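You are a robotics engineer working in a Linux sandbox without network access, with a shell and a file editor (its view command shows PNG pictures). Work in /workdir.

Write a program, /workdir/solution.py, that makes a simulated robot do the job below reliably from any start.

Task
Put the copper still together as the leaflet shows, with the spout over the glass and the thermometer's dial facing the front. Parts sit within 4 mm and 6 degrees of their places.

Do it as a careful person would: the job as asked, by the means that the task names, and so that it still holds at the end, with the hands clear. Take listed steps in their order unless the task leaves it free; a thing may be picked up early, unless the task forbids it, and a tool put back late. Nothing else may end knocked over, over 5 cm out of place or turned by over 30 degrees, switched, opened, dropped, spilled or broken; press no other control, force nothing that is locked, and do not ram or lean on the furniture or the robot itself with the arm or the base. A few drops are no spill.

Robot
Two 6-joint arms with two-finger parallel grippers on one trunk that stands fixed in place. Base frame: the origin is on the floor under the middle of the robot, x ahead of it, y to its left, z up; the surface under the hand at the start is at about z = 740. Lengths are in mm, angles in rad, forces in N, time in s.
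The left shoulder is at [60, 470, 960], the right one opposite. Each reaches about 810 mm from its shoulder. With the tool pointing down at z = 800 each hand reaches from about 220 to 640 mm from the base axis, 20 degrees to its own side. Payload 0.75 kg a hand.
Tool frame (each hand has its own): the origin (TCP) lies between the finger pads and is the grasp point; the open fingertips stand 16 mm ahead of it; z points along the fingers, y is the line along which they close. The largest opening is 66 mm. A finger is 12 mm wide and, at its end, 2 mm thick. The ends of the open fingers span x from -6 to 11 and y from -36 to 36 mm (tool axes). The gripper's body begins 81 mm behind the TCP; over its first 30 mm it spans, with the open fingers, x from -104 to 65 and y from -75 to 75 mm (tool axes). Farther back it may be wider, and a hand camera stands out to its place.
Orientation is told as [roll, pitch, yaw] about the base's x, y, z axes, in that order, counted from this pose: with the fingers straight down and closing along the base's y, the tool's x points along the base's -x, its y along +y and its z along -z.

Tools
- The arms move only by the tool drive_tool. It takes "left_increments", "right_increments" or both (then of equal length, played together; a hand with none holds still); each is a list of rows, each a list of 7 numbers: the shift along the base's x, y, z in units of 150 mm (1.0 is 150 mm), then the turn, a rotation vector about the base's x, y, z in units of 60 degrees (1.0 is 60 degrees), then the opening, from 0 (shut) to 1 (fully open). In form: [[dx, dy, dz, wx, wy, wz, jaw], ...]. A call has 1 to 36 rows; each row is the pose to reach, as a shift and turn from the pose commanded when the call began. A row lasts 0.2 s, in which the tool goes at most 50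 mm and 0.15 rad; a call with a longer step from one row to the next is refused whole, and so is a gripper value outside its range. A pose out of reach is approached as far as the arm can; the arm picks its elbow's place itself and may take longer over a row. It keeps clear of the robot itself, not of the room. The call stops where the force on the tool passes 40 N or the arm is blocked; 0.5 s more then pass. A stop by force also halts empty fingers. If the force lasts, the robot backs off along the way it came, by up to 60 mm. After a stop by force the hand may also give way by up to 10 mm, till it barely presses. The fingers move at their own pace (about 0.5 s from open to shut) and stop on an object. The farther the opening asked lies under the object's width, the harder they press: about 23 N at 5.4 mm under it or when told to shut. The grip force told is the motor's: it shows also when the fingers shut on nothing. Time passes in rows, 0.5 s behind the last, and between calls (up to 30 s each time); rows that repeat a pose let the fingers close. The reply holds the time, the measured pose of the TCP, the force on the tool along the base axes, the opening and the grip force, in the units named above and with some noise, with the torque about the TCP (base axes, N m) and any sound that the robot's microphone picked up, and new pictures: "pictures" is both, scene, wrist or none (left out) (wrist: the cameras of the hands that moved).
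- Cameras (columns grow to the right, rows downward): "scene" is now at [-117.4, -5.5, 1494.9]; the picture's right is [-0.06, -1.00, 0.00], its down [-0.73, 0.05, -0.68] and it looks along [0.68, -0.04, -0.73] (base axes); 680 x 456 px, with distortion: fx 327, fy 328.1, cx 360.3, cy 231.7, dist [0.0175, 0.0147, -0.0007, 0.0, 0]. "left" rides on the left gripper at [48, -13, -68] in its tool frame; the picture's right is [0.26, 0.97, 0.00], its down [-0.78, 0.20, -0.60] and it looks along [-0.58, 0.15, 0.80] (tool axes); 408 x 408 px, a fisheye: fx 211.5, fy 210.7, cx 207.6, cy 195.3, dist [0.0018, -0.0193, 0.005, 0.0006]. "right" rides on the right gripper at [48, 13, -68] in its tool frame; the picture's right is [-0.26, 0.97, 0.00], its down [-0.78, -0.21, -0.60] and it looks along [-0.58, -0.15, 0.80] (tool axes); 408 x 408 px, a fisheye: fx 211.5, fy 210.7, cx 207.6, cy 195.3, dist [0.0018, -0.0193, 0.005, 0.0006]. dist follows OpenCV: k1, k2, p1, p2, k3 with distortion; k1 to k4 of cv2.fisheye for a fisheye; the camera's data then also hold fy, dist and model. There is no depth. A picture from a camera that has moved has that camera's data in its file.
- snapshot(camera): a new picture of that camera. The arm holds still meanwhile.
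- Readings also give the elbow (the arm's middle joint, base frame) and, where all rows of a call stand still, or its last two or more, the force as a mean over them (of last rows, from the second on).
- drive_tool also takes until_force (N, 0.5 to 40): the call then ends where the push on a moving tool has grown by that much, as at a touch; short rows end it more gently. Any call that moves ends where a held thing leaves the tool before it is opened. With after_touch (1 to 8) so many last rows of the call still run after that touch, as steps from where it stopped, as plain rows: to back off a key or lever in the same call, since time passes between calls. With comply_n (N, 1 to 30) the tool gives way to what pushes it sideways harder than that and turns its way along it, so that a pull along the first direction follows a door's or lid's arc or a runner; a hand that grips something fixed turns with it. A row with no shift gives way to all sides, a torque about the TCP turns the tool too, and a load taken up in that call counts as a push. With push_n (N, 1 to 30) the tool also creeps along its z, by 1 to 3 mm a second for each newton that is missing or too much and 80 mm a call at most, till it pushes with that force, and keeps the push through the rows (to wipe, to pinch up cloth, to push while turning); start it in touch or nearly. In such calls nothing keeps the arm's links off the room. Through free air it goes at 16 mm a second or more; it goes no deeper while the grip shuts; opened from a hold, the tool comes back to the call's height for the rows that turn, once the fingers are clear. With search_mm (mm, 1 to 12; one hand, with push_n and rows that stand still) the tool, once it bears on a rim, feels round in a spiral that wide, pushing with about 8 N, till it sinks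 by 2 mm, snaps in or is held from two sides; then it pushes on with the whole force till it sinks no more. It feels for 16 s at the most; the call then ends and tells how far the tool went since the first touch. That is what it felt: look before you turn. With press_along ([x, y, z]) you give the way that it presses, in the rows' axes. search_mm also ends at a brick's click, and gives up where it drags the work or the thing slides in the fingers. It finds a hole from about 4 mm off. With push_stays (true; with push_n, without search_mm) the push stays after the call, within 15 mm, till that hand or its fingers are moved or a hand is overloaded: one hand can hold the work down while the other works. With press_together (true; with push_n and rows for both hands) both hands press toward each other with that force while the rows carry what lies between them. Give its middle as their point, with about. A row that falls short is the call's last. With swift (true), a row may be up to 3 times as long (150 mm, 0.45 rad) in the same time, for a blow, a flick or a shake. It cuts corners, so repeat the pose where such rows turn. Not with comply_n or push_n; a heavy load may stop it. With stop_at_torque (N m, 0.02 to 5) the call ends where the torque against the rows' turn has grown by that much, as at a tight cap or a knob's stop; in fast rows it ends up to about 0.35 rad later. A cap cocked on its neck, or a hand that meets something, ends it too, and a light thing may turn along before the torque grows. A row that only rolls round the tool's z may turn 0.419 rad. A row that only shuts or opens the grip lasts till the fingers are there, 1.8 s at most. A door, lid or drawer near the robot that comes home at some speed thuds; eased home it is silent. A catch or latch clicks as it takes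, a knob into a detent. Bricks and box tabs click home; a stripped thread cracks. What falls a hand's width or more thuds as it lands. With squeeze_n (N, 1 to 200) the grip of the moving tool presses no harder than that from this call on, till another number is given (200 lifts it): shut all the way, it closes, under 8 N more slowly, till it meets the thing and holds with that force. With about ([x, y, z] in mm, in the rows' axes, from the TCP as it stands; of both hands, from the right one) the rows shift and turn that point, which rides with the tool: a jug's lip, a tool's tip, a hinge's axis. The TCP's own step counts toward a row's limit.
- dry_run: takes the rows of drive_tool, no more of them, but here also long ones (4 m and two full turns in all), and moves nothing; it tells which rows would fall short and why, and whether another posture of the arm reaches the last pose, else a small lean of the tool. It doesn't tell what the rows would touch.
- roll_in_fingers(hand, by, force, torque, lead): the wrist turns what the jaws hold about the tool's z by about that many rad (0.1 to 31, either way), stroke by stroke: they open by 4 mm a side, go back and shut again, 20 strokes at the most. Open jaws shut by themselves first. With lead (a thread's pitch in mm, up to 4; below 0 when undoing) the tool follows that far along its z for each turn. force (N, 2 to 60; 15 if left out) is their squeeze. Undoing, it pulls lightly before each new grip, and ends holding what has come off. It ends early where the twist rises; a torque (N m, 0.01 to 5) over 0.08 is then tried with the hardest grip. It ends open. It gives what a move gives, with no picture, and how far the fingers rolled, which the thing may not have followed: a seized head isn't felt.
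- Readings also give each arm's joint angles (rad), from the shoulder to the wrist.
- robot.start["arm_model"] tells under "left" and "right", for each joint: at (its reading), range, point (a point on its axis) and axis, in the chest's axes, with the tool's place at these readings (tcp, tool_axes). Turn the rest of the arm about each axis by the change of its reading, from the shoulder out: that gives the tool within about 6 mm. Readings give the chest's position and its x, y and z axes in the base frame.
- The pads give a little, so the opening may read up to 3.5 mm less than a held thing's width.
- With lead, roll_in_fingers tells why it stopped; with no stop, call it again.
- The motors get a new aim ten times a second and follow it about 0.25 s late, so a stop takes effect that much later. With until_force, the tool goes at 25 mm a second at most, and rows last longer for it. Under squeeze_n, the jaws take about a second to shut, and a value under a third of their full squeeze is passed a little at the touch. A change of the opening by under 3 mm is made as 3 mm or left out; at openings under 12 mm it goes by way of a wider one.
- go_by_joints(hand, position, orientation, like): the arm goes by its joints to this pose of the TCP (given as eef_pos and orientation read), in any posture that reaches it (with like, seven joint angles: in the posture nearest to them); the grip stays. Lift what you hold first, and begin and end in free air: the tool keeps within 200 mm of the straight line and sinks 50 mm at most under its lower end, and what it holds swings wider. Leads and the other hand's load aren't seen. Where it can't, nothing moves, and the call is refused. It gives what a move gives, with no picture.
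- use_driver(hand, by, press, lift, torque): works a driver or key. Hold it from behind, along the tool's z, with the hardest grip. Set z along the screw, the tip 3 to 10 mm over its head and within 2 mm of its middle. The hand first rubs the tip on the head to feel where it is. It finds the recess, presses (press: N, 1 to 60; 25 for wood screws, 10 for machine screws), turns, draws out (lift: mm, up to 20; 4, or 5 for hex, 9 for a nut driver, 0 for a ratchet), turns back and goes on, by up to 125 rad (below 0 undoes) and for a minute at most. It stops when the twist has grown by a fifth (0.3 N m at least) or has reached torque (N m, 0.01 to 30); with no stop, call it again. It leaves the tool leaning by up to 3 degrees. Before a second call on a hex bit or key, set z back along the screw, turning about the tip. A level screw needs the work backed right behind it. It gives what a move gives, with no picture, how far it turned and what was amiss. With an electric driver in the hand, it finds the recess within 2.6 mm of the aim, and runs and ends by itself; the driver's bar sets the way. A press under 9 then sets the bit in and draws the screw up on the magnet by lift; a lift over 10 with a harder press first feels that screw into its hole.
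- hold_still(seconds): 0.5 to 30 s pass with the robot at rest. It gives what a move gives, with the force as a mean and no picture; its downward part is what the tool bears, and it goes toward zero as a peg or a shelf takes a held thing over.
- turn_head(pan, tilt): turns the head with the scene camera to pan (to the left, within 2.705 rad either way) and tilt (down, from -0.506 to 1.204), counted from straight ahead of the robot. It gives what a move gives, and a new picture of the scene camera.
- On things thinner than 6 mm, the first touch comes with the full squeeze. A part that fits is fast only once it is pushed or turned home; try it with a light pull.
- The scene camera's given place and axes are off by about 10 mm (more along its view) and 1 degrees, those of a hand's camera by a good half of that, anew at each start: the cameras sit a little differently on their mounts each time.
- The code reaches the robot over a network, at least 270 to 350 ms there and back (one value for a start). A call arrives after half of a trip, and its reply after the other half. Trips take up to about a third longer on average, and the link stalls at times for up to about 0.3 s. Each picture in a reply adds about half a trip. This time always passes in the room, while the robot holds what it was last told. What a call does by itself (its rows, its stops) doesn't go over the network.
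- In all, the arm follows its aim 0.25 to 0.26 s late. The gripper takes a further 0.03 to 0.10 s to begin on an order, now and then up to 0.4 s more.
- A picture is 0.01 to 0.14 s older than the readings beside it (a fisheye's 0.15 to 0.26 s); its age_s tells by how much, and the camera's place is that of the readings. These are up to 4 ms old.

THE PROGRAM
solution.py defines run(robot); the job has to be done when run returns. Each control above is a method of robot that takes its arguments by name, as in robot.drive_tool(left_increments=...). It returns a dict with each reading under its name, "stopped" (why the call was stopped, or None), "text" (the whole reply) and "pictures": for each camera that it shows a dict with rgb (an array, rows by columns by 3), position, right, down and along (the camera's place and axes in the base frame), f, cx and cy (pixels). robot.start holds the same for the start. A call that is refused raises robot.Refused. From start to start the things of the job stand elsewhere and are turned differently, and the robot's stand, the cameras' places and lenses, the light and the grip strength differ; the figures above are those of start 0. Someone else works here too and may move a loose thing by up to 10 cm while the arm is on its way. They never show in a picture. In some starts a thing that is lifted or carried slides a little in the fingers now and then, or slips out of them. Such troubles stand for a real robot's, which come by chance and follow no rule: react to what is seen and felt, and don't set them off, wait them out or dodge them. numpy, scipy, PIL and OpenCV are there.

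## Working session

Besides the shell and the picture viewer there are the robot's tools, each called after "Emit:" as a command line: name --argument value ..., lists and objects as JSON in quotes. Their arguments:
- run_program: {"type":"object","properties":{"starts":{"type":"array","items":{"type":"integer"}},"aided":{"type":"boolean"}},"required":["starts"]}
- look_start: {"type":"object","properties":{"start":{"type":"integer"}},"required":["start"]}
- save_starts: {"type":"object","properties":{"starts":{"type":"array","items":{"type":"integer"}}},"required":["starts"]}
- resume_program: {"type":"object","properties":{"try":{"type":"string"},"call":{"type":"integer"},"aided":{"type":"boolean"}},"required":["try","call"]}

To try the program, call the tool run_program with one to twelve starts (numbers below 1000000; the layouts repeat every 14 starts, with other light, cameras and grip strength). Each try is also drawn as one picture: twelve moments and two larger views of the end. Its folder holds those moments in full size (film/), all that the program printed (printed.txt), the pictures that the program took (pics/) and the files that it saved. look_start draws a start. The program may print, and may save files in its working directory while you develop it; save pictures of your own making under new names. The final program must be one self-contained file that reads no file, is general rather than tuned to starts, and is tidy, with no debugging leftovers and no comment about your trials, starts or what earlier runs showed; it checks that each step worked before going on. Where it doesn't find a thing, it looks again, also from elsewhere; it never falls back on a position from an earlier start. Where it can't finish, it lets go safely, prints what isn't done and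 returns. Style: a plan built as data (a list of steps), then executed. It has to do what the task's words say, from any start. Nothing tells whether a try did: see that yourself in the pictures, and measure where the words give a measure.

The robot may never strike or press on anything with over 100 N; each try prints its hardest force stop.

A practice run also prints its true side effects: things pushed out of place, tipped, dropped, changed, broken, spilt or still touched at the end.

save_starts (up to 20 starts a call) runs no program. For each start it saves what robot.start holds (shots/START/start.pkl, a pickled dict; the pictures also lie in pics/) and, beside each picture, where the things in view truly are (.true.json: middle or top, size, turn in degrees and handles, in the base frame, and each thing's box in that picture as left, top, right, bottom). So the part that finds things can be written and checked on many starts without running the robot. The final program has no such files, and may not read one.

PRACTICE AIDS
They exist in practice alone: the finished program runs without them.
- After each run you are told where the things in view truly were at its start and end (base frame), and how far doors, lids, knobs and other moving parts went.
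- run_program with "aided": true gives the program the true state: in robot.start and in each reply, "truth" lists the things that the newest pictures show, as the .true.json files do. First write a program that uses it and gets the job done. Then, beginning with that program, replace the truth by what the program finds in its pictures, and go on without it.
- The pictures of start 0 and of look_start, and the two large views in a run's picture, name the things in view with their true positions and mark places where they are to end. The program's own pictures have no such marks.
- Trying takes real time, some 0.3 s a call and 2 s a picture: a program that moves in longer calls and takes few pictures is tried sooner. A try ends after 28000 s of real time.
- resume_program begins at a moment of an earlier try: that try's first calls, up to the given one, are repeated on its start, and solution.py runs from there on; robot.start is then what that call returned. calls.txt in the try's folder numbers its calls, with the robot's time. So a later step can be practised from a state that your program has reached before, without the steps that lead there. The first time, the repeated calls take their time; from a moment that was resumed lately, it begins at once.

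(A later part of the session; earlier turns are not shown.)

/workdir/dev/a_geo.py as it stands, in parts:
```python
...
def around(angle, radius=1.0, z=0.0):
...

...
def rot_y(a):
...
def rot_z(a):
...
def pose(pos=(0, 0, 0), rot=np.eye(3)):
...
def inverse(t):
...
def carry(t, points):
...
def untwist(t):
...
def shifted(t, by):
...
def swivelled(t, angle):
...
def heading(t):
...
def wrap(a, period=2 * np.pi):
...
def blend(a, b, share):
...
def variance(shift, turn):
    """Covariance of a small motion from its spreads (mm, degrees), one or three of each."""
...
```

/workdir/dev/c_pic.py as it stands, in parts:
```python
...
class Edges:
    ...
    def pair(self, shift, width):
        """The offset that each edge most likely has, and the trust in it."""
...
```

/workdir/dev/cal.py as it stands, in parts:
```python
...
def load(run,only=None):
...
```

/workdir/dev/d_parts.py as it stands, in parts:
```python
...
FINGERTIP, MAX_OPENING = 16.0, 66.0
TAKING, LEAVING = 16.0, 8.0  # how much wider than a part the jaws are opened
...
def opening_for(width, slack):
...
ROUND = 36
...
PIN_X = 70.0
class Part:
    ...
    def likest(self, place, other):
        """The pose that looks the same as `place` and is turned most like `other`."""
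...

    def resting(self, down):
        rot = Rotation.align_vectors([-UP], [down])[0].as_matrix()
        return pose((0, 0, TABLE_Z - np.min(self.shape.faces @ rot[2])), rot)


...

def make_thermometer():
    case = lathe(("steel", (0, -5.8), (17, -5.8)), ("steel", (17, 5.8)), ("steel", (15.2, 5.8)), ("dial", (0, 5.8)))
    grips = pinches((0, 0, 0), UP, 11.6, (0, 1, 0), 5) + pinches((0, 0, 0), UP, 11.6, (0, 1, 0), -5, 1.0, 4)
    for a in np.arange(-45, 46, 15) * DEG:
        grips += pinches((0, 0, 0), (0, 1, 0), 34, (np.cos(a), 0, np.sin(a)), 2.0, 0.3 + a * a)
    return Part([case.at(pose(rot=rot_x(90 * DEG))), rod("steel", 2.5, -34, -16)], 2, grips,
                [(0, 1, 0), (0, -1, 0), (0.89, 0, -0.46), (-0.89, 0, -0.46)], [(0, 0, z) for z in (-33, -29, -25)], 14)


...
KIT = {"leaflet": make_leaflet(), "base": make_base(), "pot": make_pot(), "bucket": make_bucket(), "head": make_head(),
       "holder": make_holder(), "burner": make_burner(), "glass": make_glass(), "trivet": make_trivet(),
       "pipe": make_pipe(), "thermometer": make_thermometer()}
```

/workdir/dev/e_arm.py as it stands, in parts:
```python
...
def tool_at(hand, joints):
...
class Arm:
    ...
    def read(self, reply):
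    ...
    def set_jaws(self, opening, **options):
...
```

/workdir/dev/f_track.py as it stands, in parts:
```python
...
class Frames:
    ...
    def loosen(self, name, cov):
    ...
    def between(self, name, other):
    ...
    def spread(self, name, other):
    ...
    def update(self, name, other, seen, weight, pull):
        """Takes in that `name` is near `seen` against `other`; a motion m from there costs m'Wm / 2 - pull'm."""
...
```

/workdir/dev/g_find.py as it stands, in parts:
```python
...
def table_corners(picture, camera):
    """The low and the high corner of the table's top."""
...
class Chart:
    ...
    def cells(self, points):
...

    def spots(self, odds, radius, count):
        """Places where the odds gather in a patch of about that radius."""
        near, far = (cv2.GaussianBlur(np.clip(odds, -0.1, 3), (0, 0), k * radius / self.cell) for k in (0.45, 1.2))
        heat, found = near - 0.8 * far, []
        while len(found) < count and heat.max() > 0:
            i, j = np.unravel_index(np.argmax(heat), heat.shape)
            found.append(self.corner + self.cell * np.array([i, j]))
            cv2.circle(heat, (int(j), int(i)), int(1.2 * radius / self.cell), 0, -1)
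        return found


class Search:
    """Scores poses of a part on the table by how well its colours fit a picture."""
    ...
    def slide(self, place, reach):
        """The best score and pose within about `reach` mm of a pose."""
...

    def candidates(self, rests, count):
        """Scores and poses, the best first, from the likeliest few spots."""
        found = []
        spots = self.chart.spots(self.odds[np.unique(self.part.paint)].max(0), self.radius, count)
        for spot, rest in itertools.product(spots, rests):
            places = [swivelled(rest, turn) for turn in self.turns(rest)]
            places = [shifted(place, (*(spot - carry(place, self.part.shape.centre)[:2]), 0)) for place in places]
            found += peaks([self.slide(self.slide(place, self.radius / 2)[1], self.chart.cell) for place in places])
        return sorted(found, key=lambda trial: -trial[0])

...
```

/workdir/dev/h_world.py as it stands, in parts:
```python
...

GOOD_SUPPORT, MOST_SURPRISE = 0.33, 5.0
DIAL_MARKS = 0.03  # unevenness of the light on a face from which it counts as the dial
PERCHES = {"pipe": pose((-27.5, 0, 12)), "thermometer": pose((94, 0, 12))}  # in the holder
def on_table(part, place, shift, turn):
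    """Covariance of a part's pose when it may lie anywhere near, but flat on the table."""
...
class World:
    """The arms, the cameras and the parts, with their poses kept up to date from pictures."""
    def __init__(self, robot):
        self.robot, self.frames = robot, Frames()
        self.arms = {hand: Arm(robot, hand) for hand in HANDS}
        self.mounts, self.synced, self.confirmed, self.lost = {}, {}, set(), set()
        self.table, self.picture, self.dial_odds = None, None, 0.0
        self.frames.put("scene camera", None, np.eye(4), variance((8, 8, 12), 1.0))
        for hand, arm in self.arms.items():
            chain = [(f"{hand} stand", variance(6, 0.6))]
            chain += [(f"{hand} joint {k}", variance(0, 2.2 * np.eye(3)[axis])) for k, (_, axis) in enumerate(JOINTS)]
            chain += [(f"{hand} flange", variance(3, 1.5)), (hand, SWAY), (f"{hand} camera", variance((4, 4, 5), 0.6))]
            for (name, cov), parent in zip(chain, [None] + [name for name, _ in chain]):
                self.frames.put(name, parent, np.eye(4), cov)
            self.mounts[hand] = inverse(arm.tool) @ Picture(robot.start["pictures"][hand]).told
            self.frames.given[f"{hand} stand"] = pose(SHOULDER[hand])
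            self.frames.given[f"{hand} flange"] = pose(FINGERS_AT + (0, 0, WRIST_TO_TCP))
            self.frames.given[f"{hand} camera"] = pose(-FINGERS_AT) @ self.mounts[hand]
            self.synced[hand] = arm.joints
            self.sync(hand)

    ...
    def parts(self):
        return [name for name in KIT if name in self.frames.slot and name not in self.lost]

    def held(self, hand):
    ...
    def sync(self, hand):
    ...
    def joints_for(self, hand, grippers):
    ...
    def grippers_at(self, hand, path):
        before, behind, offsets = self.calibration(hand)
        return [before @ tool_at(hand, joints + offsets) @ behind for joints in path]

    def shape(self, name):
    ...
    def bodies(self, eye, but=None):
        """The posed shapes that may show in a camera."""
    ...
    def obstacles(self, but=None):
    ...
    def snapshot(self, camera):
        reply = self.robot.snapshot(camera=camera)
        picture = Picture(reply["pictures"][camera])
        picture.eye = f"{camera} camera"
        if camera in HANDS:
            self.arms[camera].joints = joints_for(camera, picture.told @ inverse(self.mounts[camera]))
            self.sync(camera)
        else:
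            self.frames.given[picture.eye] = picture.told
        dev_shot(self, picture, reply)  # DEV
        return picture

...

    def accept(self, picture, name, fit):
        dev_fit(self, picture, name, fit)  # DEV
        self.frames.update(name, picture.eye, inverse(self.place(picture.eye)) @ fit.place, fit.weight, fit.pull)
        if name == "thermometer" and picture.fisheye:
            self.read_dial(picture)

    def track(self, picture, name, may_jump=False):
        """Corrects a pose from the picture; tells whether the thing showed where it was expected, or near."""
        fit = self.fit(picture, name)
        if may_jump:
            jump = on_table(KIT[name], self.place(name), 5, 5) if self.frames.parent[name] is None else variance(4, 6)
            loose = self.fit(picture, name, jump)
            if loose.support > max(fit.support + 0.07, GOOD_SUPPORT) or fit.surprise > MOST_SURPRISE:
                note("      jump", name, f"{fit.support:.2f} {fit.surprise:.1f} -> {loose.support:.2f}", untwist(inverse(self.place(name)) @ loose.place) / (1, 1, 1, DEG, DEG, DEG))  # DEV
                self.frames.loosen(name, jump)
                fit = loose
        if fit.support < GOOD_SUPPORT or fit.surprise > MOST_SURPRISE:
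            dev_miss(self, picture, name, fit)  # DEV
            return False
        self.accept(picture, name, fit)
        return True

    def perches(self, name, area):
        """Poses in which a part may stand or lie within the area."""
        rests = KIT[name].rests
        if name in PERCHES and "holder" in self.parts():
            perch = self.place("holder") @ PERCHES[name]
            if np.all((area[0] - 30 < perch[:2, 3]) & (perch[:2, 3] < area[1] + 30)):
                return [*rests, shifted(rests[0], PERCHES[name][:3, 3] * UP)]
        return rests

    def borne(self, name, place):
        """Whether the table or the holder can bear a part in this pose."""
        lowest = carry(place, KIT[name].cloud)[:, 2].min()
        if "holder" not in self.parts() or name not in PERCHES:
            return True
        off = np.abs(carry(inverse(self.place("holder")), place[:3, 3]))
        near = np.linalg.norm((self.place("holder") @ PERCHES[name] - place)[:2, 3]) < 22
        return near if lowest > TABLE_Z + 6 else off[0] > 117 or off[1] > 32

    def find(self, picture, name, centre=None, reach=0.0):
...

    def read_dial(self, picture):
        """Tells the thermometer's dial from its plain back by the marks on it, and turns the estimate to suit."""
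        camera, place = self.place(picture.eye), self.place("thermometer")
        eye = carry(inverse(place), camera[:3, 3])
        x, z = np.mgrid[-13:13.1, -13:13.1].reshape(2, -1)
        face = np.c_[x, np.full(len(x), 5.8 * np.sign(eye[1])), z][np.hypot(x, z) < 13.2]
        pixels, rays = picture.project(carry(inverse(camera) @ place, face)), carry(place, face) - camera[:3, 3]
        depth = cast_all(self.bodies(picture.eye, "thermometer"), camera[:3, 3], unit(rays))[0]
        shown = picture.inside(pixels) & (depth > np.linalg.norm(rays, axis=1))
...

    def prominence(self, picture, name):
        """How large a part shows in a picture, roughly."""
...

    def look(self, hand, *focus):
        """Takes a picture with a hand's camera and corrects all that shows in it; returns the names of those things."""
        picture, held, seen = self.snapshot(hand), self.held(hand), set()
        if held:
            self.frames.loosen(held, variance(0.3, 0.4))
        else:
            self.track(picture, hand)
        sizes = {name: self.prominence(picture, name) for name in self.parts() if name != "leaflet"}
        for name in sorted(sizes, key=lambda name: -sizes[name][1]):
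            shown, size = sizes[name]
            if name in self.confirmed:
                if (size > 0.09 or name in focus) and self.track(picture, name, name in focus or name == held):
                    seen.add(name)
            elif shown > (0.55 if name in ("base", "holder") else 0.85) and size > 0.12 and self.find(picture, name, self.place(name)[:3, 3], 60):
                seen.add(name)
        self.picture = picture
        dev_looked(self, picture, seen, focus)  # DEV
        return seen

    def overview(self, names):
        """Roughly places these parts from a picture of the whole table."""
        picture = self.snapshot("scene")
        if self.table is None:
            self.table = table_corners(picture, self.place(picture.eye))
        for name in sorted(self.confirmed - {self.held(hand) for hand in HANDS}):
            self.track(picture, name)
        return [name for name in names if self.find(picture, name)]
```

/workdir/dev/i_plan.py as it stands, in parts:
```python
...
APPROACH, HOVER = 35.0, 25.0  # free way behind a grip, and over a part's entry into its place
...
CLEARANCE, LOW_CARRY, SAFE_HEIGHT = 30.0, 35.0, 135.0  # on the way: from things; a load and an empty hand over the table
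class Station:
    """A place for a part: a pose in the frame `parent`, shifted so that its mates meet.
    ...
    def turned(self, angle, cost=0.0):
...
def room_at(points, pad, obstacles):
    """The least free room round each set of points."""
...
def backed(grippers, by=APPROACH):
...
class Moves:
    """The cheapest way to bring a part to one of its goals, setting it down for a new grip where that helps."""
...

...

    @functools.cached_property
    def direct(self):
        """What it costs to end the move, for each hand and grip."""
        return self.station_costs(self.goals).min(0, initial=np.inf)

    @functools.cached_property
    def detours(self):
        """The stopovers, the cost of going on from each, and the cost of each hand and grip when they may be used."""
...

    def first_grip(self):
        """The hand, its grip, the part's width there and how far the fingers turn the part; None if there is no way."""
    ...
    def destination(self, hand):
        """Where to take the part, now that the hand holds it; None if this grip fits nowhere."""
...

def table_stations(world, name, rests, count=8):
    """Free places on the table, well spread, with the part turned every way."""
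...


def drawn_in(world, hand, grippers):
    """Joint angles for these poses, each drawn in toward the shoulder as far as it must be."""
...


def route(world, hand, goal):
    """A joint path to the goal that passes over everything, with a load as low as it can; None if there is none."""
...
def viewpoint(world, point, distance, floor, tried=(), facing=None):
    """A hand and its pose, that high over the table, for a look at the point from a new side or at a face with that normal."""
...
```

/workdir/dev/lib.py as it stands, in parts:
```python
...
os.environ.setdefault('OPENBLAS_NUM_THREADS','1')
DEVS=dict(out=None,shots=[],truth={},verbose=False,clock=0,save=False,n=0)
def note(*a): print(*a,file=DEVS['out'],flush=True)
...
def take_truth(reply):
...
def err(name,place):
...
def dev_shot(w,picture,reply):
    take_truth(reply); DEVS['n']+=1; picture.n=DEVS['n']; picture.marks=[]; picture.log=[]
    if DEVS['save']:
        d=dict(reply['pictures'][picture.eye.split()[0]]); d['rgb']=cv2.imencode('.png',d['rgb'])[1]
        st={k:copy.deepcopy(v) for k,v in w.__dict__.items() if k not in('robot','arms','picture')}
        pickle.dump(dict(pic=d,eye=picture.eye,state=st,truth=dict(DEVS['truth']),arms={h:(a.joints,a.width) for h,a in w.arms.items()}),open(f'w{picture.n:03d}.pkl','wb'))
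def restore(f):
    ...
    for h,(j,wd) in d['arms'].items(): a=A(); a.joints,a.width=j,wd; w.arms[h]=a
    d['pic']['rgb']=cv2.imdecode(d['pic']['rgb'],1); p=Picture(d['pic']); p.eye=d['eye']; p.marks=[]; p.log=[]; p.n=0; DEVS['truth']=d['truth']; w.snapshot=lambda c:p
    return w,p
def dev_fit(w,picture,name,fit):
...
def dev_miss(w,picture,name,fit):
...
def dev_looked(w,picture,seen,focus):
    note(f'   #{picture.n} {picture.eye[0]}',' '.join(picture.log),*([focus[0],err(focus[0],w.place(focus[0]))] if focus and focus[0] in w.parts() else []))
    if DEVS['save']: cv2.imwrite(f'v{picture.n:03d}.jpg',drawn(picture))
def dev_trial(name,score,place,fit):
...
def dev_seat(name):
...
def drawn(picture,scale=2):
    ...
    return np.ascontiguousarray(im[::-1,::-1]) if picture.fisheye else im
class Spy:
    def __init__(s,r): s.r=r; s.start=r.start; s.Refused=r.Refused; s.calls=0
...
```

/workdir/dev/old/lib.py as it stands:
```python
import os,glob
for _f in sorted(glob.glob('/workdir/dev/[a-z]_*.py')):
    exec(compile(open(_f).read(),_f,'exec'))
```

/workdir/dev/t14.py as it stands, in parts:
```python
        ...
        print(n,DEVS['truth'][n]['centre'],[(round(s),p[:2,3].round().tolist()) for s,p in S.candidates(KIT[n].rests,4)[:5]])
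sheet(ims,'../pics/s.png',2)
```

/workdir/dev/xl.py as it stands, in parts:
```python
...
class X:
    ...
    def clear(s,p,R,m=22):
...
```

```bash
cd /workdir/dev; python3 - <<'E'
s=open('d_parts.py').read()
s=s.replace('''    def resting(self, down):''','''    @functools.cached_property
    def tumbles(self):
        """The part on the table with every side down, as it may lean on something after a fall."""
        spins = lambda tilt: np.linspace(0, 2 * np.pi / self.symmetry, int(16 * np.sin(tilt) / self.symmetry) + 1, False)
        return [self.resting(around(spin, np.sin(tilt), -np.cos(tilt))) for tilt in np.arange(0, 181, 20) * DEG for spin in spins(tilt)]

    def resting(self, down):''')
open('d_parts.py','w').write(s)

s=open('h_world.py').read()
s=s.replace("GOOD_SUPPORT, MOST_SURPRISE = 0.33, 5.0\n","GOOD_SUPPORT, FIRM_SUPPORT, MOST_SURPRISE = 0.33, 0.45, 5.0\nROUGH, SEEN, SURE = range(3)  # how well a part's pose is known\n")
s=s.replace("""        self.mounts, self.synced, self.confirmed, self.lost = {}, {}, set(), set()
        self.table, self.picture, self.dial_odds = None, None, 0.0
""","""        self.mounts, self.synced, self.trust = {}, {}, {}
        self.table, self.picture, self.dial_odds, self.touched = None, None, 0.0, False
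""")
s=s.replace("""        return [name for name in KIT if name in self.frames.slot and name not in self.lost]
""","""        return [name for name in KIT if name in self.trust]

    def centre(self, name):
        return carry(self.place(name), KIT[name].shape.centre)
""")
s=s.replace("return [before @ tool_at(hand, joints + offsets) @ behind for joints in path]","return before @ tool_at(hand, path + offsets) @ behind")
s=s.replace("""        picture.eye = f"{camera} camera"
""","""        picture.eye, picture.seen, picture.missed, self.picture = f"{camera} camera", set(), set(), picture
""")
a=s.index("    def accept("); b=s.index("    def read_dial")
s=s[:a]+'''    def accept(self, picture, name, fit):
        dev_fit(self, picture, name, fit)  # DEV
        self.frames.update(name, picture.eye, inverse(self.place(picture.eye)) @ fit.place, fit.weight, fit.pull)
        picture.seen.add(name)
        if name == "thermometer" and picture.fisheye:
            self.read_dial(picture)

    def track(self, picture, name, may_jump=False):
        """Corrects a pose from the picture, and notes in it whether the thing showed where it was expected."""
        fit = self.fit(picture, name)
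        if may_jump:
            jump = variance(4, 6) if KIT[name].pinches else on_table(KIT[name], self.place(name), 5, 3)
            loose = self.fit(picture, name, jump)
            if loose.support > max(fit.support + 0.07, FIRM_SUPPORT) or fit.surprise > MOST_SURPRISE:
                note("      jump", name, f"{fit.support:.2f} {fit.surprise:.1f} -> {loose.support:.2f}", untwist(inverse(self.place(name)) @ loose.place) / (1, 1, 1, DEG, DEG, DEG))  # DEV
                self.frames.loosen(name, jump)
                fit = loose
        if fit.support > GOOD_SUPPORT and fit.surprise < MOST_SURPRISE:
            return self.accept(picture, name, fit)
        dev_miss(self, picture, name, fit)  # DEV
        if fit.count > 80 and name in KIT and picture.fisheye:
            picture.missed.add(name)

    def swing(self, picture, name):
        """Looks for a held part that has swung round between the fingers."""
        hand = self.frames.parent[name]
        pinch, camera, others = self.place(hand) @ pose((0, 0, FINGERTIP - 6)), self.place(picture.eye), self.bodies(picture.eye, name)
        places = [pinch @ pose(rot=rot_y(a)) @ inverse(pinch) @ self.place(name) for a in np.arange(-108, 109, 12) * DEG]
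        fit = max((Fit(picture, camera, KIT[name].shape, others, place, variance(5, 6)) for place in places),
                  key=lambda fit: fit.support * min(fit.count, 60))
        note("      swing", name, f"{fit.support:.2f}", untwist(inverse(self.place(name)) @ fit.place) / (1, 1, 1, DEG, DEG, DEG))  # DEV
        if fit.support > FIRM_SUPPORT:
            self.frames.put(name, hand, inverse(self.place(hand)) @ fit.place, variance(5, 6))
            self.accept(picture, name, fit)

    def perches(self, name, area):
        """Poses in which a part may stand or lie within the area."""
        rests = KIT[name].rests
        if name in PERCHES and "holder" in self.trust:
            perch = self.place("holder") @ PERCHES[name]
            if np.all((area[0] - 30 < perch[:2, 3]) & (perch[:2, 3] < area[1] + 30)):
                return [*rests, shifted(rests[0], PERCHES[name][:3, 3] * UP)]
        return rests

    def borne(self, name, place):
        """Whether the table or the holder can bear a part in this pose."""
        lowest = carry(place, KIT[name].cloud)[:, 2].min()
        if "holder" not in self.trust or name not in PERCHES:
            return True
        off = np.abs(carry(inverse(self.place("holder")), place[:3, 3]))
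        near = np.linalg.norm((self.place("holder") @ PERCHES[name] - place)[:2, 3]) < 22
        return near if lowest > TABLE_Z + 6 else off[0] > 117 or off[1] > 32

    def search(self, picture, name, area, rests, loose, refuted):
        """The likeliest pose of a part in the area: its merit, the pose before the fit, its covariance and the fit."""
        part, camera, others = KIT[name], self.place(picture.eye), self.bodies(picture.eye, name)
        search = Search(picture, camera, others, self.table, part, area, carry(rests[0], part.shape.centre)[2])
        found = [(score, place) for score, place in search.candidates(rests, 3 if loose else 6, refuted)
                 if loose or self.borne(name, place)]
        top = max([score for score, _ in found], default=0)

        def examine(place):
            cov = variance(15, 12) if loose else on_table(part, place, 30, 15)
            self.frames.put("guess", None, place, cov)
            fit = Fit(picture, camera, part.shape, others, place, self.frames.spread("guess", picture.eye), place)
            merit = fit.support + (0.4 if picture.fisheye else 1.0) * search.slide(fit.place, 0)[0] / top
            dev_trial(name, merit, place, fit)  # DEV
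            return merit, place, cov, fit

        trials = [examine(place) for score, place in found[:20 if loose else 10] if score > max(0.3 * top, 0)]
        if trials and part.symmetry != ROUND and part.pinches and not loose:
            _, place, _, fit = max(trials, key=lambda trial: trial[0])
            for _, spun in search.spins(fit.place):
                trials.append(examine(pose((*spun[:2, 3], place[2, 3]), rot_z(heading(spun @ inverse(place))) @ place[:3, :3])))
        return max(trials, key=lambda trial: trial[0], default=None)

    def find(self, picture, name, centre=None, reach=0.0, refuted=()):
        """Searches the table, or the area round `centre`, for a part and tracks it; tells whether it showed."""
        part, area = KIT[name], self.table if centre is None else centre[:2] + np.array([[-reach], [reach]])
        aloft = centre is not None and centre[2] > TABLE_Z + 75 and self.touched
        best = None if aloft else self.search(picture, name, area, self.perches(name, area), False, refuted)
        if self.touched and part.pinches and (best is None or best[3].support < 0.8):
            rests = [shifted(rest, UP * (centre[2] - carry(rest, part.shape.centre)[2] if aloft else 6)) for rest in part.tumbles]
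            other = self.search(picture, name, area, rests, True, refuted)
            if best is None or other and other[3].support > best[3].support + 0.06:
                best = other
        if best is None or best[3].support < (FIRM_SUPPORT if picture.fisheye else GOOD_SUPPORT / 3):
            return False
        _, place, cov, fit = best
        again = name in self.trust and self.fit(picture, name, start=part.likest(fit.place, self.place(name)))
        if not (again and again.surprise < MOST_SURPRISE and again.support > fit.support - 0.04):
            self.forget(name)
            self.frames.put(name, None, place, cov)
            self.accept(picture, name, fit)
        elif name not in picture.seen:
            self.accept(picture, name, again)
        self.trust[name] = max(self.trust.get(name, ROUGH), SEEN if picture.fisheye else ROUGH)
        return True

    def settled(self, name):
        """Whether it is known which way a part is turned."""
        turns = np.diag(self.frames.spread(name, self.picture.eye))[3:5 if KIT[name].symmetry == ROUND else 6]
        return turns.max() < (4 * DEG) ** 2 and (name != "thermometer" or self.dial_odds > 1)

    def doubt(self, *names):
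        for name in names:
            self.trust[name] = min(self.trust[name], SEEN)

    def doubt_near(self, point, reach):
        self.doubt(*(name for name in self.parts() if name != "leaflet" and self.frames.parent[name] not in HANDS
                     and np.linalg.norm((self.centre(name) - point)[:2]) < reach + KIT[name].shape.radius))

    def forget(self, name):
        self.trust.pop(name, None)
        if name == "thermometer":
            self.dial_odds = 0.0

    def drop(self, name):
        """Reckons with a part having fallen from where it was last known to be."""
        below = self.centre(name) * (1, 1, 0)
        self.forget(name)
        self.frames.put(name, None, shifted(KIT[name].rests[0], below), variance(100, 90))
        self.trust[name] = ROUGH
        self.doubt_near(below, 120)

    def jostle(self, *names):
        """Allows for these things having shifted a little at a touch."""
        for name in set(names):
            self.frames.loosen(name, variance(0.3, 0.3) if KIT[name].pinches else on_table(KIT[name], self.place(name), 0.5, 0.2) / 2)

'''+s[b:]
a=s.index("    def look(")
s=s[:a]+'''    def look(self, hand, *focus):
        """Takes a picture with a hand's camera and corrects all that shows in it; returns the names of those things."""
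        picture, held = self.snapshot(hand), self.held(hand)
        if held:
            self.frames.loosen(held, variance(0.3, 0.4))
            self.track(picture, held, True)
            if held not in picture.seen:
                self.swing(picture, held)
        else:
            self.track(picture, hand)
        sizes = {name: self.prominence(picture, name) for name in self.parts() if name not in ("leaflet", held)}
        for name in sorted(sizes, key=lambda name: -sizes[name][1]):
            shown, size = sizes[name]
            if self.trust[name] > ROUGH and (size > 0.09 or name in focus):
                self.track(picture, name, name in focus)
                if name in picture.missed and (shown > 0.9 or name in focus):
                    self.doubt(name)
            elif not self.touched and name not in focus and shown > (0.85 if KIT[name].pinches else 0.55) and size > 0.12:
                self.find(picture, name, self.centre(name), 60)
        dev_looked(self, picture, picture.seen, focus)  # DEV
        return picture.seen

    def overview(self, names, refuted=()):
        """Roughly places these parts from a picture of the whole table; returns those that showed."""
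        picture = self.snapshot("scene")
        if self.table is None:
            self.table = table_corners(picture, self.place(picture.eye))
        for name in self.parts():
            if self.trust[name] == SURE and self.frames.parent[name] not in HANDS:
                self.track(picture, name)
        found = [name for name in names if self.find(picture, name, refuted=refuted)]
        dev_looked(self, picture, picture.seen, list(names))  # DEV
        return found
'''
open('h_world.py','w').write(s)

s=open('g_find.py').read()
s=s.replace('''    def spots(self, odds, radius, count):
        """Places where the odds gather in a patch of about that radius."""''','''    def spots(self, odds, radius, count, refuted):
        """Places where the odds gather in a patch of about that radius, but for those that are known to be wrong."""''')
s=s.replace('''        while len(found) < count and heat.max() > 0:''','''        for i, j in self.cells(np.reshape(refuted, (-1, 3))):
            cv2.circle(heat, (int(j), int(i)), int(radius / self.cell), 0, -1)
        while len(found) < count and heat.max() > 0:''')
s=s.replace("def candidates(self, rests, count):","def candidates(self, rests, count, refuted):").replace("self.radius, count)","self.radius, count, refuted)")
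open('g_find.py','w').write(s)
E
cat > j_act.py <<'E'


# ---------------------------------------------------------------- acting

PARKED = {hand: np.array([side * 0.6, 0, 1.45, 0, 1.65, side * 0.6]) for hand, side in zip(HANDS, (1, -1))}
SWEEP = [np.array([x, y, TABLE_Z]) for y in (450, 225, 0, -225, -450) for x in (650, 400)]
PRESS = 3.0  # how far below its place a part is aimed
SEATED = 3.0, 4 * DEG


class Hitch(Exception):
    """A move didn't work out as planned."""


class Worker:
    """Looks for parts, takes them and sets them down, checking each move in the pictures."""

    def __init__(self, robot):
        self.robot, self.world = robot, World(robot)
        self.parked, self.missing, self.held_width, self.inspected = set(), set(), 0.0, False

    def follow(self, hand, path, speed, free=True):
        world, arm, name = self.world, self.world.arms[hand], self.world.held(hand)
        self.parked.discard(hand)
        done = arm.follow(path, speed, free)
        world.sync(hand)
        if name and arm.width < 0.3 * self.held_width:
            world.drop(name)
            raise Hitch(f"the {name} has slipped out of the fingers")
        if not done and free:
            world.doubt_near(world.place(hand)[:3, 3], 80)
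            raise Hitch(f"the {hand} arm was stopped")

    def travel(self, hand, joints):
        path = route(self.world, hand, joints)
        if path is None:
            raise Hitch(f"the {hand} arm has no free way")
        self.follow(hand, path, 30.0 if self.world.held(hand) else 42.0)

    def park(self, *hands):
        for hand in hands:
            if hand not in self.parked:
                self.travel(hand, PARKED[hand])
                self.parked.add(hand)

    def reach(self, hand, gripper):
        """Brings the gripper to a pose, or as near as the arm can, with the other arm out of the way."""
        self.park(*(other for other in HANDS if other != hand))
        self.travel(hand, np.clip(drawn_in(self.world, hand, gripper), JOINT_LOW, JOINT_HIGH))

    def nudge(self, hand, gripper, speed=10.0, free=True):
        """A short straight move."""
        here, joints = self.world.place(hand), self.world.arms[hand].joints
        count = int(gap(here, gripper)[0] / 30) + 1
        path = self.world.joints_for(hand, np.array([blend(here, gripper, (k + 1) / count) for k in range(count)]))
        self.follow(hand, np.clip(joints + wrap(path - joints), JOINT_LOW - 0.04, JOINT_HIGH + 0.04), speed, free)

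    def view(self, point, distance, tried, facing=None, floor=SAFE_HEIGHT):
        """Puts a hand's camera where it sees the point, from another side than those tried; returns the hand."""
        choice = viewpoint(self.world, point, distance, floor, tried, facing)
        if choice is None:
            raise Hitch("no hand can get a view")
        hand, gripper = choice
        self.reach(hand, gripper)
        self.open_wide(hand)
        tried.append(self.world.place(f"{hand} camera")[:3, 3])
        return hand

    def open_wide(self, hand):
        if self.world.arms[hand].opening < MAX_OPENING:
            self.world.arms[hand].set_jaws(MAX_OPENING)

    def survey(self):
        """Finds the parts from above, and learns where each hand's camera and fingers truly are."""
        world = self.world
        for hand in HANDS:
            self.follow(hand, [PARKED[hand]], 42.0)
        self.parked.update(HANDS)
        self.robot.turn_head(pan=0.0, tilt=0.75)
        world.overview(KIT)
        for hand, side in zip(HANDS, (1, -1)):
            for x, y, lean in ((360, 130, 10), (500, 250, 25), (400, 400, 0)):
                turn = rot_z(np.arctan2(side * (y - 470), x - 60)) @ rot_y(-lean * DEG)
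                self.reach(hand, pose((x, side * y, TABLE_Z + 210), turn @ FINGERS_DOWN))
                world.arms[hand].set_jaws(15.0 if x == 500 else MAX_OPENING)
                world.look(hand)

    def account(self, *needed):
        """Makes sure where everything is, and insists on the needed parts."""
        for name in KIT:
            if name != "leaflet" and self.world.trust.get(name) != SURE and (name in needed or name not in self.missing):
                if not self.locate(name):
                    self.missing.add(name)
                    if name in needed:
                        raise Hitch(f"the {name} can't be found")

    def locate(self, name):
        """Looks for a part where it was last seen, then with the head's camera, then all over the table."""
        world, spots, refuted = self.world, [None] * 3 + SWEEP, []
        if name in world.trust:
            spots.insert(0, np.r_[world.centre(name)[:2], TABLE_Z])
            if self.confirm(name):
                return True
        for spot in spots:
            if spot is None:
                self.park(*HANDS)
                found = world.overview([name], refuted)
            else:
                world.look(self.view(spot, 190, []))
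                found = world.find(world.picture, name, spot, 190)
            if found:
                refuted.append(world.centre(name))
                if self.confirm(name):
                    return True
        return False

    def confirm(self, name):
        """Looks at a part from near until two views agree on its pose, and forgets it if they don't."""
        world, part, tried, misses = self.world, KIT[name], [], 0
        while len(tried) < 6 and misses < 2:
            before, centre, known = world.place(name), world.centre(name), world.trust[name] > ROUGH
            alone = known and all(world.trust.get(other) == SURE for other in KIT if other not in (name, "leaflet"))
            facing = before[:3, 1] if name == "thermometer" and world.dial_odds <= 1 else None
            hand = self.view(centre, 60 + 0.7 * part.shape.radius, tried, facing, 50 if alone else SAFE_HEIGHT)
            seen = name in world.look(hand, name)
            if world.frames.parent[name] == "base" and name not in world.picture.missed:
                seen = True
            else:
                seen = world.find(world.picture, name, centre, 130)
            far, turn = gap(before, part.likest(world.place(name), before))
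            note(f"    confirm {name}: seen {seen} moved {far:.1f} {turn / DEG:.1f} settled {world.settled(name)}", err(name, world.place(name)))  # DEV
            if seen and known and far < 5 and turn < 8 * DEG and world.settled(name):
                world.trust[name] = SURE
                return True
            misses += not seen
        world.forget(name)
        return False

    def take(self, name, hand, grip, width, swivel):
        """Grips a part as planned and lifts it clear."""
        world, planned = self.world, self.world.place(name)
        arm, part = world.arms[hand], KIT[name]

        def grasp(back):
            place = part.likest(world.place(name), planned)
            far, turn = gap(place, planned)
            if far > 12 or turn > 10 * DEG:
                raise Hitch(f"the {name} has moved")
            return backed(swivelled(place, swivel) @ grip, back)

        self.reach(hand, grasp(80))
        arm.set_jaws(opening_for(width, TAKING))
        for back in (28, 0, 0, 0, 0):
            if name not in world.look(hand, name):
                world.doubt(name)
                self.nudge(hand, backed(world.place(hand), APPROACH - back))
                raise Hitch(f"the {name} isn't where it was")
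            far, turn = gap(world.place(hand), grasp(back))
            note(f"    approach {back}: off {far:.1f} mm {turn / DEG:.1f} deg", untwist(inverse(grasp(back)) @ world.place(hand))[:3])  # DEV
            if not back and far < 2.5 and turn < 2 * DEG:
                break
            self.nudge(hand, grasp(back), 10.0, back > 0 or far > 15)
        world.touched, self.inspected = True, False
        arm.set_jaws(0)
        world.sync(hand)
        hold = inverse(world.place(hand)) @ swivelled(part.likest(world.place(name), planned), swivel)
        hold[1, 3] -= carry(hold, grip[:3, 3])[1]
        note(f"    closed: width {arm.width:.1f} of {width}, grip off", untwist(inverse(grip) @ inverse(hold)) / (1, 1, 1, DEG, DEG, DEG))  # DEV
        if not max(width - 6.5, 0.3) < arm.width < width + 4:
            world.doubt(name)
            arm.set_jaws(opening_for(width, TAKING))
            self.nudge(hand, backed(world.place(hand)))
            raise Hitch(f"the fingers missed the {name}")
        self.held_width = arm.width
        world.frames.put(name, hand, hold, variance(1.2, 2.0 + abs(swivel) / DEG / 3))
        self.nudge(hand, shifted(world.place(hand), (0, 0, LOW_CARRY)), 8.0)
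        self.watch(hand)

    def watch(self, hand, *near):
        """Looks at the held part and at the things that it is to meet, and makes sure that they are there."""
        world, name = self.world, self.world.held(hand)
        seen = world.look(hand, name, *near)
        note("    held", name, untwist(world.frames.between(name, hand)) / (1, 1, 1, DEG, DEG, DEG), f"width {world.arms[hand].width:.1f}") if DEVS["verbose"] else 0  # DEV
        if name not in seen:
            world.doubt(name)
            raise Hitch(f"the {name} doesn't show in the fingers")
        if near and not seen.intersection(near):
            world.doubt(*near)
            raise Hitch(f"the place for the {name} doesn't show")

    def set_down(self, hand, station):
        """Lowers the held part into its place, tries again where it catches, and lets go."""
        world, name = self.world, self.world.held(hand)
        near = [other for other in (station.parent, *(other for _, other, _ in station.mates)) if other]
        note("  to", station.parent, station.local[:3, 3], round(heading(station.local) / DEG))  # DEV

        def holding(height):
            return shifted(station.place(world), (0, 0, height)) @ world.frames.between(hand, name)

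        def off():
            return untwist(inverse(station.place(world)) @ world.place(name))

        self.reach(hand, holding(station.entry + HOVER))
        self.watch(hand, *near)
        for attempt in range(8):
            for _ in range(3):
                self.nudge(hand, holding(station.entry + 5))
                self.watch(hand, *near)
                note("    over", off() / (1, 1, 1, DEG, DEG, DEG), dev_seat(name))  # DEV
                if gap(world.place(hand), holding(station.entry + 5))[0] < 4:
                    break
            for press in (PRESS, 2.5 * PRESS):
                self.nudge(hand, holding(-press), 4.0, False)
                world.jostle(*near)
                self.watch(hand, *near)
                note("    down", off() / (1, 1, 1, DEG, DEG, DEG), world.arms[hand].reply[f"{hand}_contact_force"], dev_seat(name))  # DEV
                miss = (world.place(name) - station.place(world))[:3, 3]
                if miss[2] < 2.0:
                    return self.let_go(hand, station.parent, *near)
                if np.hypot(*miss[:2]) > 1.5:
                    break
            self.nudge(hand, shifted(world.place(hand), (0, 0, 6)), 5.0)
        world.doubt(*near)
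        raise Hitch(f"the {name} doesn't go into its place")

    def let_go(self, hand, parent, *near):
        world, arm, name = self.world, self.world.arms[hand], self.world.held(hand)
        arm.set_jaws(opening_for(arm.width + 2, LEAVING))
        world.frames.put(name, parent, world.frames.between(name, parent), variance(1.0, 1.5))
        self.nudge(hand, backed(world.place(hand)), 8.0)
        world.jostle(*near)
        if name not in world.look(hand, name, *near):
            world.doubt(name)

    def put_away(self):
        """Sets down on the table whatever a hand holds."""
        world = self.world
        for hand in HANDS:
            name = world.held(hand)
            if name and name in world.look(hand, name):
                station = Moves(world, name, [], lambda: table_stations(world, name, KIT[name].rests)).destination(hand)
                if station:
                    self.set_down(hand, station)
            if world.held(hand):
                self.lower_blindly(hand)

    def lower_blindly(self, hand):
        """Takes a part that is held in an unknown way down to a free spot on the table, and lets go there."""
        world, name = self.world, self.world.held(hand)
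        gripper = world.place(hand)
        spot = min(free_spots(world, name), key=lambda spot: np.linalg.norm(spot - gripper[:3, 3]), default=gripper[:3, 3])
        lowest = min(carry(world.place(name), KIT[name].coarse)[:, 2].min(), gripper[2, 3] - 25)
        gripper = shifted(gripper, (*(spot - world.centre(name))[:2], TABLE_Z - lowest))
        self.reach(hand, shifted(gripper, (0, 0, 2 * LOW_CARRY)))
        self.nudge(hand, gripper, 4.0, False)
        world.drop(name)
        self.open_wide(hand)
        self.nudge(hand, backed(world.place(hand)), 8.0)
E
cat > k_run.py <<'E'


# ---------------------------------------------------------------- the job

MOST_ATTEMPTS = 10


class Survey:
    text = "find the base and the parts"

    @staticmethod
    def done(worker):
        return worker.world.table is not None

    @staticmethod
    def attempt(worker):
        worker.survey()


class Seat:
    """One step of the leaflet: a part, its place on the base, and the turns of it that are as good."""

    def __init__(self, name, at, entry, turns=1, mates=()):
        self.name, self.text = name, f"put the {name} in its place"
        self.needed = [name, "base", *(other for _, other, _ in mates)]
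        station = Station("base", pose(at), entry, mates)
        self.goals = [station.turned(k * 2 * np.pi / turns) for k in range(turns)]

    def done(self, worker):
        world = worker.world
        if any(world.trust.get(name) != SURE for name in self.needed) or world.frames.parent[self.name] in HANDS:
            return False
        place = world.place(self.name)
        far, turn = min((gap(place, goal.place(world)) for goal in self.goals), key=lambda pair: pair[1])
        if len(self.goals) == ROUND:
            turn = np.arccos(min(place[2, 2], 1))
        dev_check(self.name, f"{far:.1f} mm {turn / DEG:.1f} deg; in base {world.frames.between(self.name, 'base')[:3, 3]}")  # DEV
        return far < SEATED[0] and turn < SEATED[1]

    def stopovers(self, world):
        rests = KIT[self.name].rests
        rests = {"pipe": rests[1:3], "thermometer": rests[1:2]}.get(self.name, rests)
        stations = table_stations(world, self.name, rests)
        if self.name == "thermometer":
            stations += [self.goals[0].turned(angle * DEG, 1.0) for angle in range(30, 331, 30)]
        return stations

    def attempt(self, worker):
        world = worker.world
        hand = next((hand for hand in HANDS if world.held(hand) == self.name), None)
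        if hand is None or any(world.trust.get(name) != SURE for name in self.needed):
            worker.put_away()
            worker.account(*self.needed)
            if next(step for step in PLAN if not step.done(worker)) is not self:
                return
            hand = None
        moves = Moves(world, self.name, self.goals, lambda: self.stopovers(world))
        if hand is None:
            choice = moves.first_grip()
            if choice is None:
                world.doubt(self.name)
                raise Hitch(f"no hand can move the {self.name}")
            hand = choice[0]
            worker.take(self.name, *choice)
        station = moves.destination(hand)
        if station is None:
            world.doubt(self.name)
            raise Hitch(f"the {self.name} can't be set down in this grip")
        worker.set_down(hand, station)


class Inspect:
    text = "check the whole still"

    @staticmethod
    def done(worker):
        return worker.inspected

    @staticmethod
    def attempt(worker):
        world, tried = worker.world, []
        names = [step.name for step in PLAN if isinstance(step, Seat)]
        for point, distance in (((-85, 0, 90), 170), ((90, 0, 70), 170), ((-40, 0, 240), 130)):
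            hand = worker.view(carry(world.place("base"), point), distance, tried, world.place("base")[:3, 1])
            world.look(hand, *names)
        worker.inspected = True


PLAN = [
    Survey,
    Seat("burner", (-85, 0, 16.3), 4, ROUND),
    Seat("trivet", (-85, 0, 8.2), 8, 3),
    Seat("pot", (-85, 0, 63.5), 4, 2, [((0, 0, 0), "trivet", (0, 0, 55.3))]),
    Seat("head", (-85, 0, 135), 19, ROUND, [((0, 0, 18.4), "pot", (0, 0, 88))]),
    Seat("glass", (131.3, 0, 16.3), 4, ROUND),
    Seat("bucket", (55, 0, 72.6), 6),
    Seat("pipe", (-15, 0, 165), 12, 1, [((-PIN_X, 0, 48), "head", (0, 0, 78)), ((PIN_X, 0, 12), "bucket", (0, 0, 104))]),
    Seat("thermometer", (-55, 0, 282), 12, 1, [((0, 0, -22), "pipe", (-40, 0, 95))]),
    Inspect,
]


def run(robot):
    worker = Worker(robot)
    worker = dev_resume(worker)  # DEV
    attempts = dict.fromkeys(PLAN, 0)
    while step := next((step for step in PLAN if not step.done(worker)), None):
        if attempts[step] == MOST_ATTEMPTS:
            break
        attempts[step] += 1
        dev_checkpoint(worker, step)  # DEV
        try:
            step.attempt(worker)
        except (Hitch, robot.Refused) as hitch:
            note("HITCH", hitch)  # DEV
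    for action in (worker.put_away, lambda: worker.park(*HANDS)):
        try:
            action()
        except (Hitch, robot.Refused) as hitch:
            print(hitch)
    for step in PLAN:
        if not step.done(worker):
            print("Not done:", step.text)
E
python3 - <<'E'
s=open('i_plan.py').read()
a=s.index("def table_stations"); b=s.index("def drawn_in")
s=s[:a]+'''def free_spots(world, name):
    """Points on the table with room for the part, first those that both hands reach best."""
    part = KIT[name]
    spots = np.array([(x, y, TABLE_Z) for x in range(280, 601, 20) for y in range(-400, 401, 20)])
    reach = np.linalg.norm(part.cloud - part.shape.centre, axis=1).max() + 10
    disc = np.array([around(a, r, z) for a in np.arange(16) * np.pi / 8 for r in (0.3 * reach, 0.65 * reach, reach)
                     for z in (20, 50)])
    spots = spots[room_at(spots[:, None] + disc, 0, world.obstacles(name)) > 15]
    return spots[np.argsort(np.max([np.linalg.norm(spots - SHOULDER[hand], axis=1) for hand in HANDS], 0))]


def table_stations(world, name, rests, count=8):
    """Free places on the table, well spread, with the part turned every way."""
    part, chosen, stations = KIT[name], [], []
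    for spot in free_spots(world, name):
        if len(chosen) < count and all(np.linalg.norm(spot - other) > 90 for other in chosen):
            chosen.append(spot)
    for spot, rest in itertools.product(chosen, rests):
        upright = rest[2, 2] > 0.99
        for turn in np.arange(0, 360 / (part.symmetry if upright else 1), 30) * DEG:
            place = pose(rot=rot_z(turn)) @ rest
            stations.append(Station(None, shifted(place, (*(spot - carry(place, part.shape.centre))[:2], 0))))
    return stations


'''+s[b:]
open('i_plan.py','w').write(s)
s=open('lib.py').read()
s=s.replace("picture.marks=[]; picture.log=[]\n    if DEVS['save']","picture.marks=[]; picture.log=[]\n    if DEVS['save']")
s=s.replace("p.marks=[]; p.log=[]; p.n=0;","p.marks=[]; p.log=[]; p.n=0; p.seen=set(); p.missed=set(); w.picture=p;")
s=s.replace("note(f'   #{picture.n} {picture.eye[0]}'","note(f'   #{picture.n} c{DEVS[\"calls\"]} {picture.eye[0]}'")
s=s.replace("save=False,n=0)","save=False,n=0,calls=0,raw=[],follows=[],checks={},resume=None)")
s=s.replace("        st={k:copy.deepcopy(v) for k,v in w.__dict__.items() if k not in('robot','arms','picture')}","        st={k:v for k,v in w.__dict__.items() if k not in('robot','arms','picture')}")
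a=s.index("class Spy")
s=s[:a]+'''def dev_follow(arm,start,path,aims,moved,done,free):
    w=DEVS.get('worker')
    DEVS['follows'].append(dict(hand=arm.hand,call=DEVS['calls'],start=start,path=np.array(path),aims=np.array(aims),moved=moved,sides=arm.sides.copy(),play=arm.play.copy(),end=arm.joints,done=done,free=free,held=w and w.world.held(arm.hand)))
def dev_check(name,text):
    if DEVS['checks'].get(name) is None or DEVS.get('final'): note('  check',name,text,dev_seat(name))
    DEVS['checks'][name]=text
def dev_checkpoint(worker,step):
    DEVS['worker']=worker; DEVS['checks'].pop(getattr(step,'name',None),None)
    note(f'STEP c{DEVS["calls"]} t{DEVS["clock"]:.0f}',step.text,'unsure:',[n for n in KIT if worker.world.trust.get(n)!=SURE and n!='leaflet'])
    if DEVS['save']:
        objs=[worker,worker.world,*worker.world.arms.values()]; r=worker.robot; pic=worker.world.picture; worker.world.picture=None
        for o in objs: o.robot=None
        for a in worker.world.arms.values(): a.reply=None
        pickle.dump((worker,DEVS['n'],DEVS['calls'],DEVS['truth']),open(f'c{DEVS["calls"]:03d}.pkl','wb'))
        for o in objs: o.robot=r
        worker.world.picture=pic
        pickle.dump((DEVS['raw'],DEVS['follows']),open('raw.pkl','wb'))
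def dev_resume(worker):
    if not DEVS['resume']: return worker
    r=worker.robot; worker,DEVS['n'],DEVS['calls'],DEVS['truth']=pickle.load(open(DEVS['resume'],'rb'))
    for o in [worker,worker.world,*worker.world.arms.values()]: o.robot=r
    return worker
class Spy:
    def __init__(s,r):
        s.r=r; s.start=r.start; s.Refused=r.Refused
        if DEVS['resume']: s.start=pickle.load(open(os.path.dirname(DEVS['resume'])+'/start.pkl','rb'))
        pickle.dump(dict(s.start),open('start.pkl','wb'))
    def __getattr__(s,k):
        def f(**kw):
            r=getattr(s.r,k)(**kw); DEVS['calls']+=1; take_truth(r); DEVS['clock']=r.get('clock',DEVS['clock'])
            DEVS['raw'].append((DEVS['calls'],k,kw,{a:b for a,b in r.items() if a not in('pictures','truth','text')}))
            snd=[l for l in r.get('text','').split('\\n') if 'sound' in l.lower() or 'heard' in l.lower()]
            if snd: note('SOUND',DEVS['calls'],snd)
            return r
        return f
def dev_run(robot,job=None,resume=None):
    import traceback
    DEVS['out']=open('out.txt','w'); DEVS['save']=True; DEVS['resume']=resume and '/workdir/runs/'+resume; take_truth(robot.start); t=time.time()
    try:
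        (job or run)(Spy(robot))
        DEVS['final']=True
        if not job: [s.done(DEVS['worker']) for s in PLAN]
    except Exception: traceback.print_exc(file=DEVS['out']); print('CRASH')
    pickle.dump((DEVS['raw'],DEVS['follows']),open('raw.pkl','wb'))
    note('END clock',DEVS['clock'],'real',round(time.time()-t),'cpu',round(time.process_time()))
'''
open('lib.py','w').write(s)
E
cat > stub.sh <<'E'
#!/bin/bash
# usage: stub.sh [resume file]
R=None; [ -n "$1" ] && R="'$1'"
cat > /workdir/solution.py <<EOF
import sys
sys.path.insert(0,'/workdir/dev')
import lib
def run(robot):
    lib.dev_run(robot,resume=$R)
EOF
E
chmod +x stub.sh; ./stub.sh
cat > t18.py <<'E'
from lib import *
import time
w,p=restore('../runs/010_start2/w046.pkl')
w.trust={n:SURE for n in KIT}; w.touched=True
for n in KIT: print(n,len(KIT[n].tumbles),end='; ')
class A: pass
st=Station("base",pose((-85,0,63.5)),4)
t=time.time(); m=Moves(w,'pot',[st,st.turned(np.pi)],lambda:table_stations(w,'pot',KIT['pot'].rests)); d=m.destination('left'); print(time.time()-t,d.local)
g=shifted(d.place(w),(0,0,29))@w.frames.between('left','pot')
t=time.time(); path=route(w,'left',drawn_in(w,'left',g)); print(time.time()-t)
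print(w.place('left')[:3,3],w.arms['left'].joints*10)
for q in path: print(w.grippers_at('left',q)[:3,3],q*10)
w,p=restore('../runs/010_start2/w048.pkl'); w.trust={n:SURE for n in KIT}; w.touched=True; DEVS['verbose']=2
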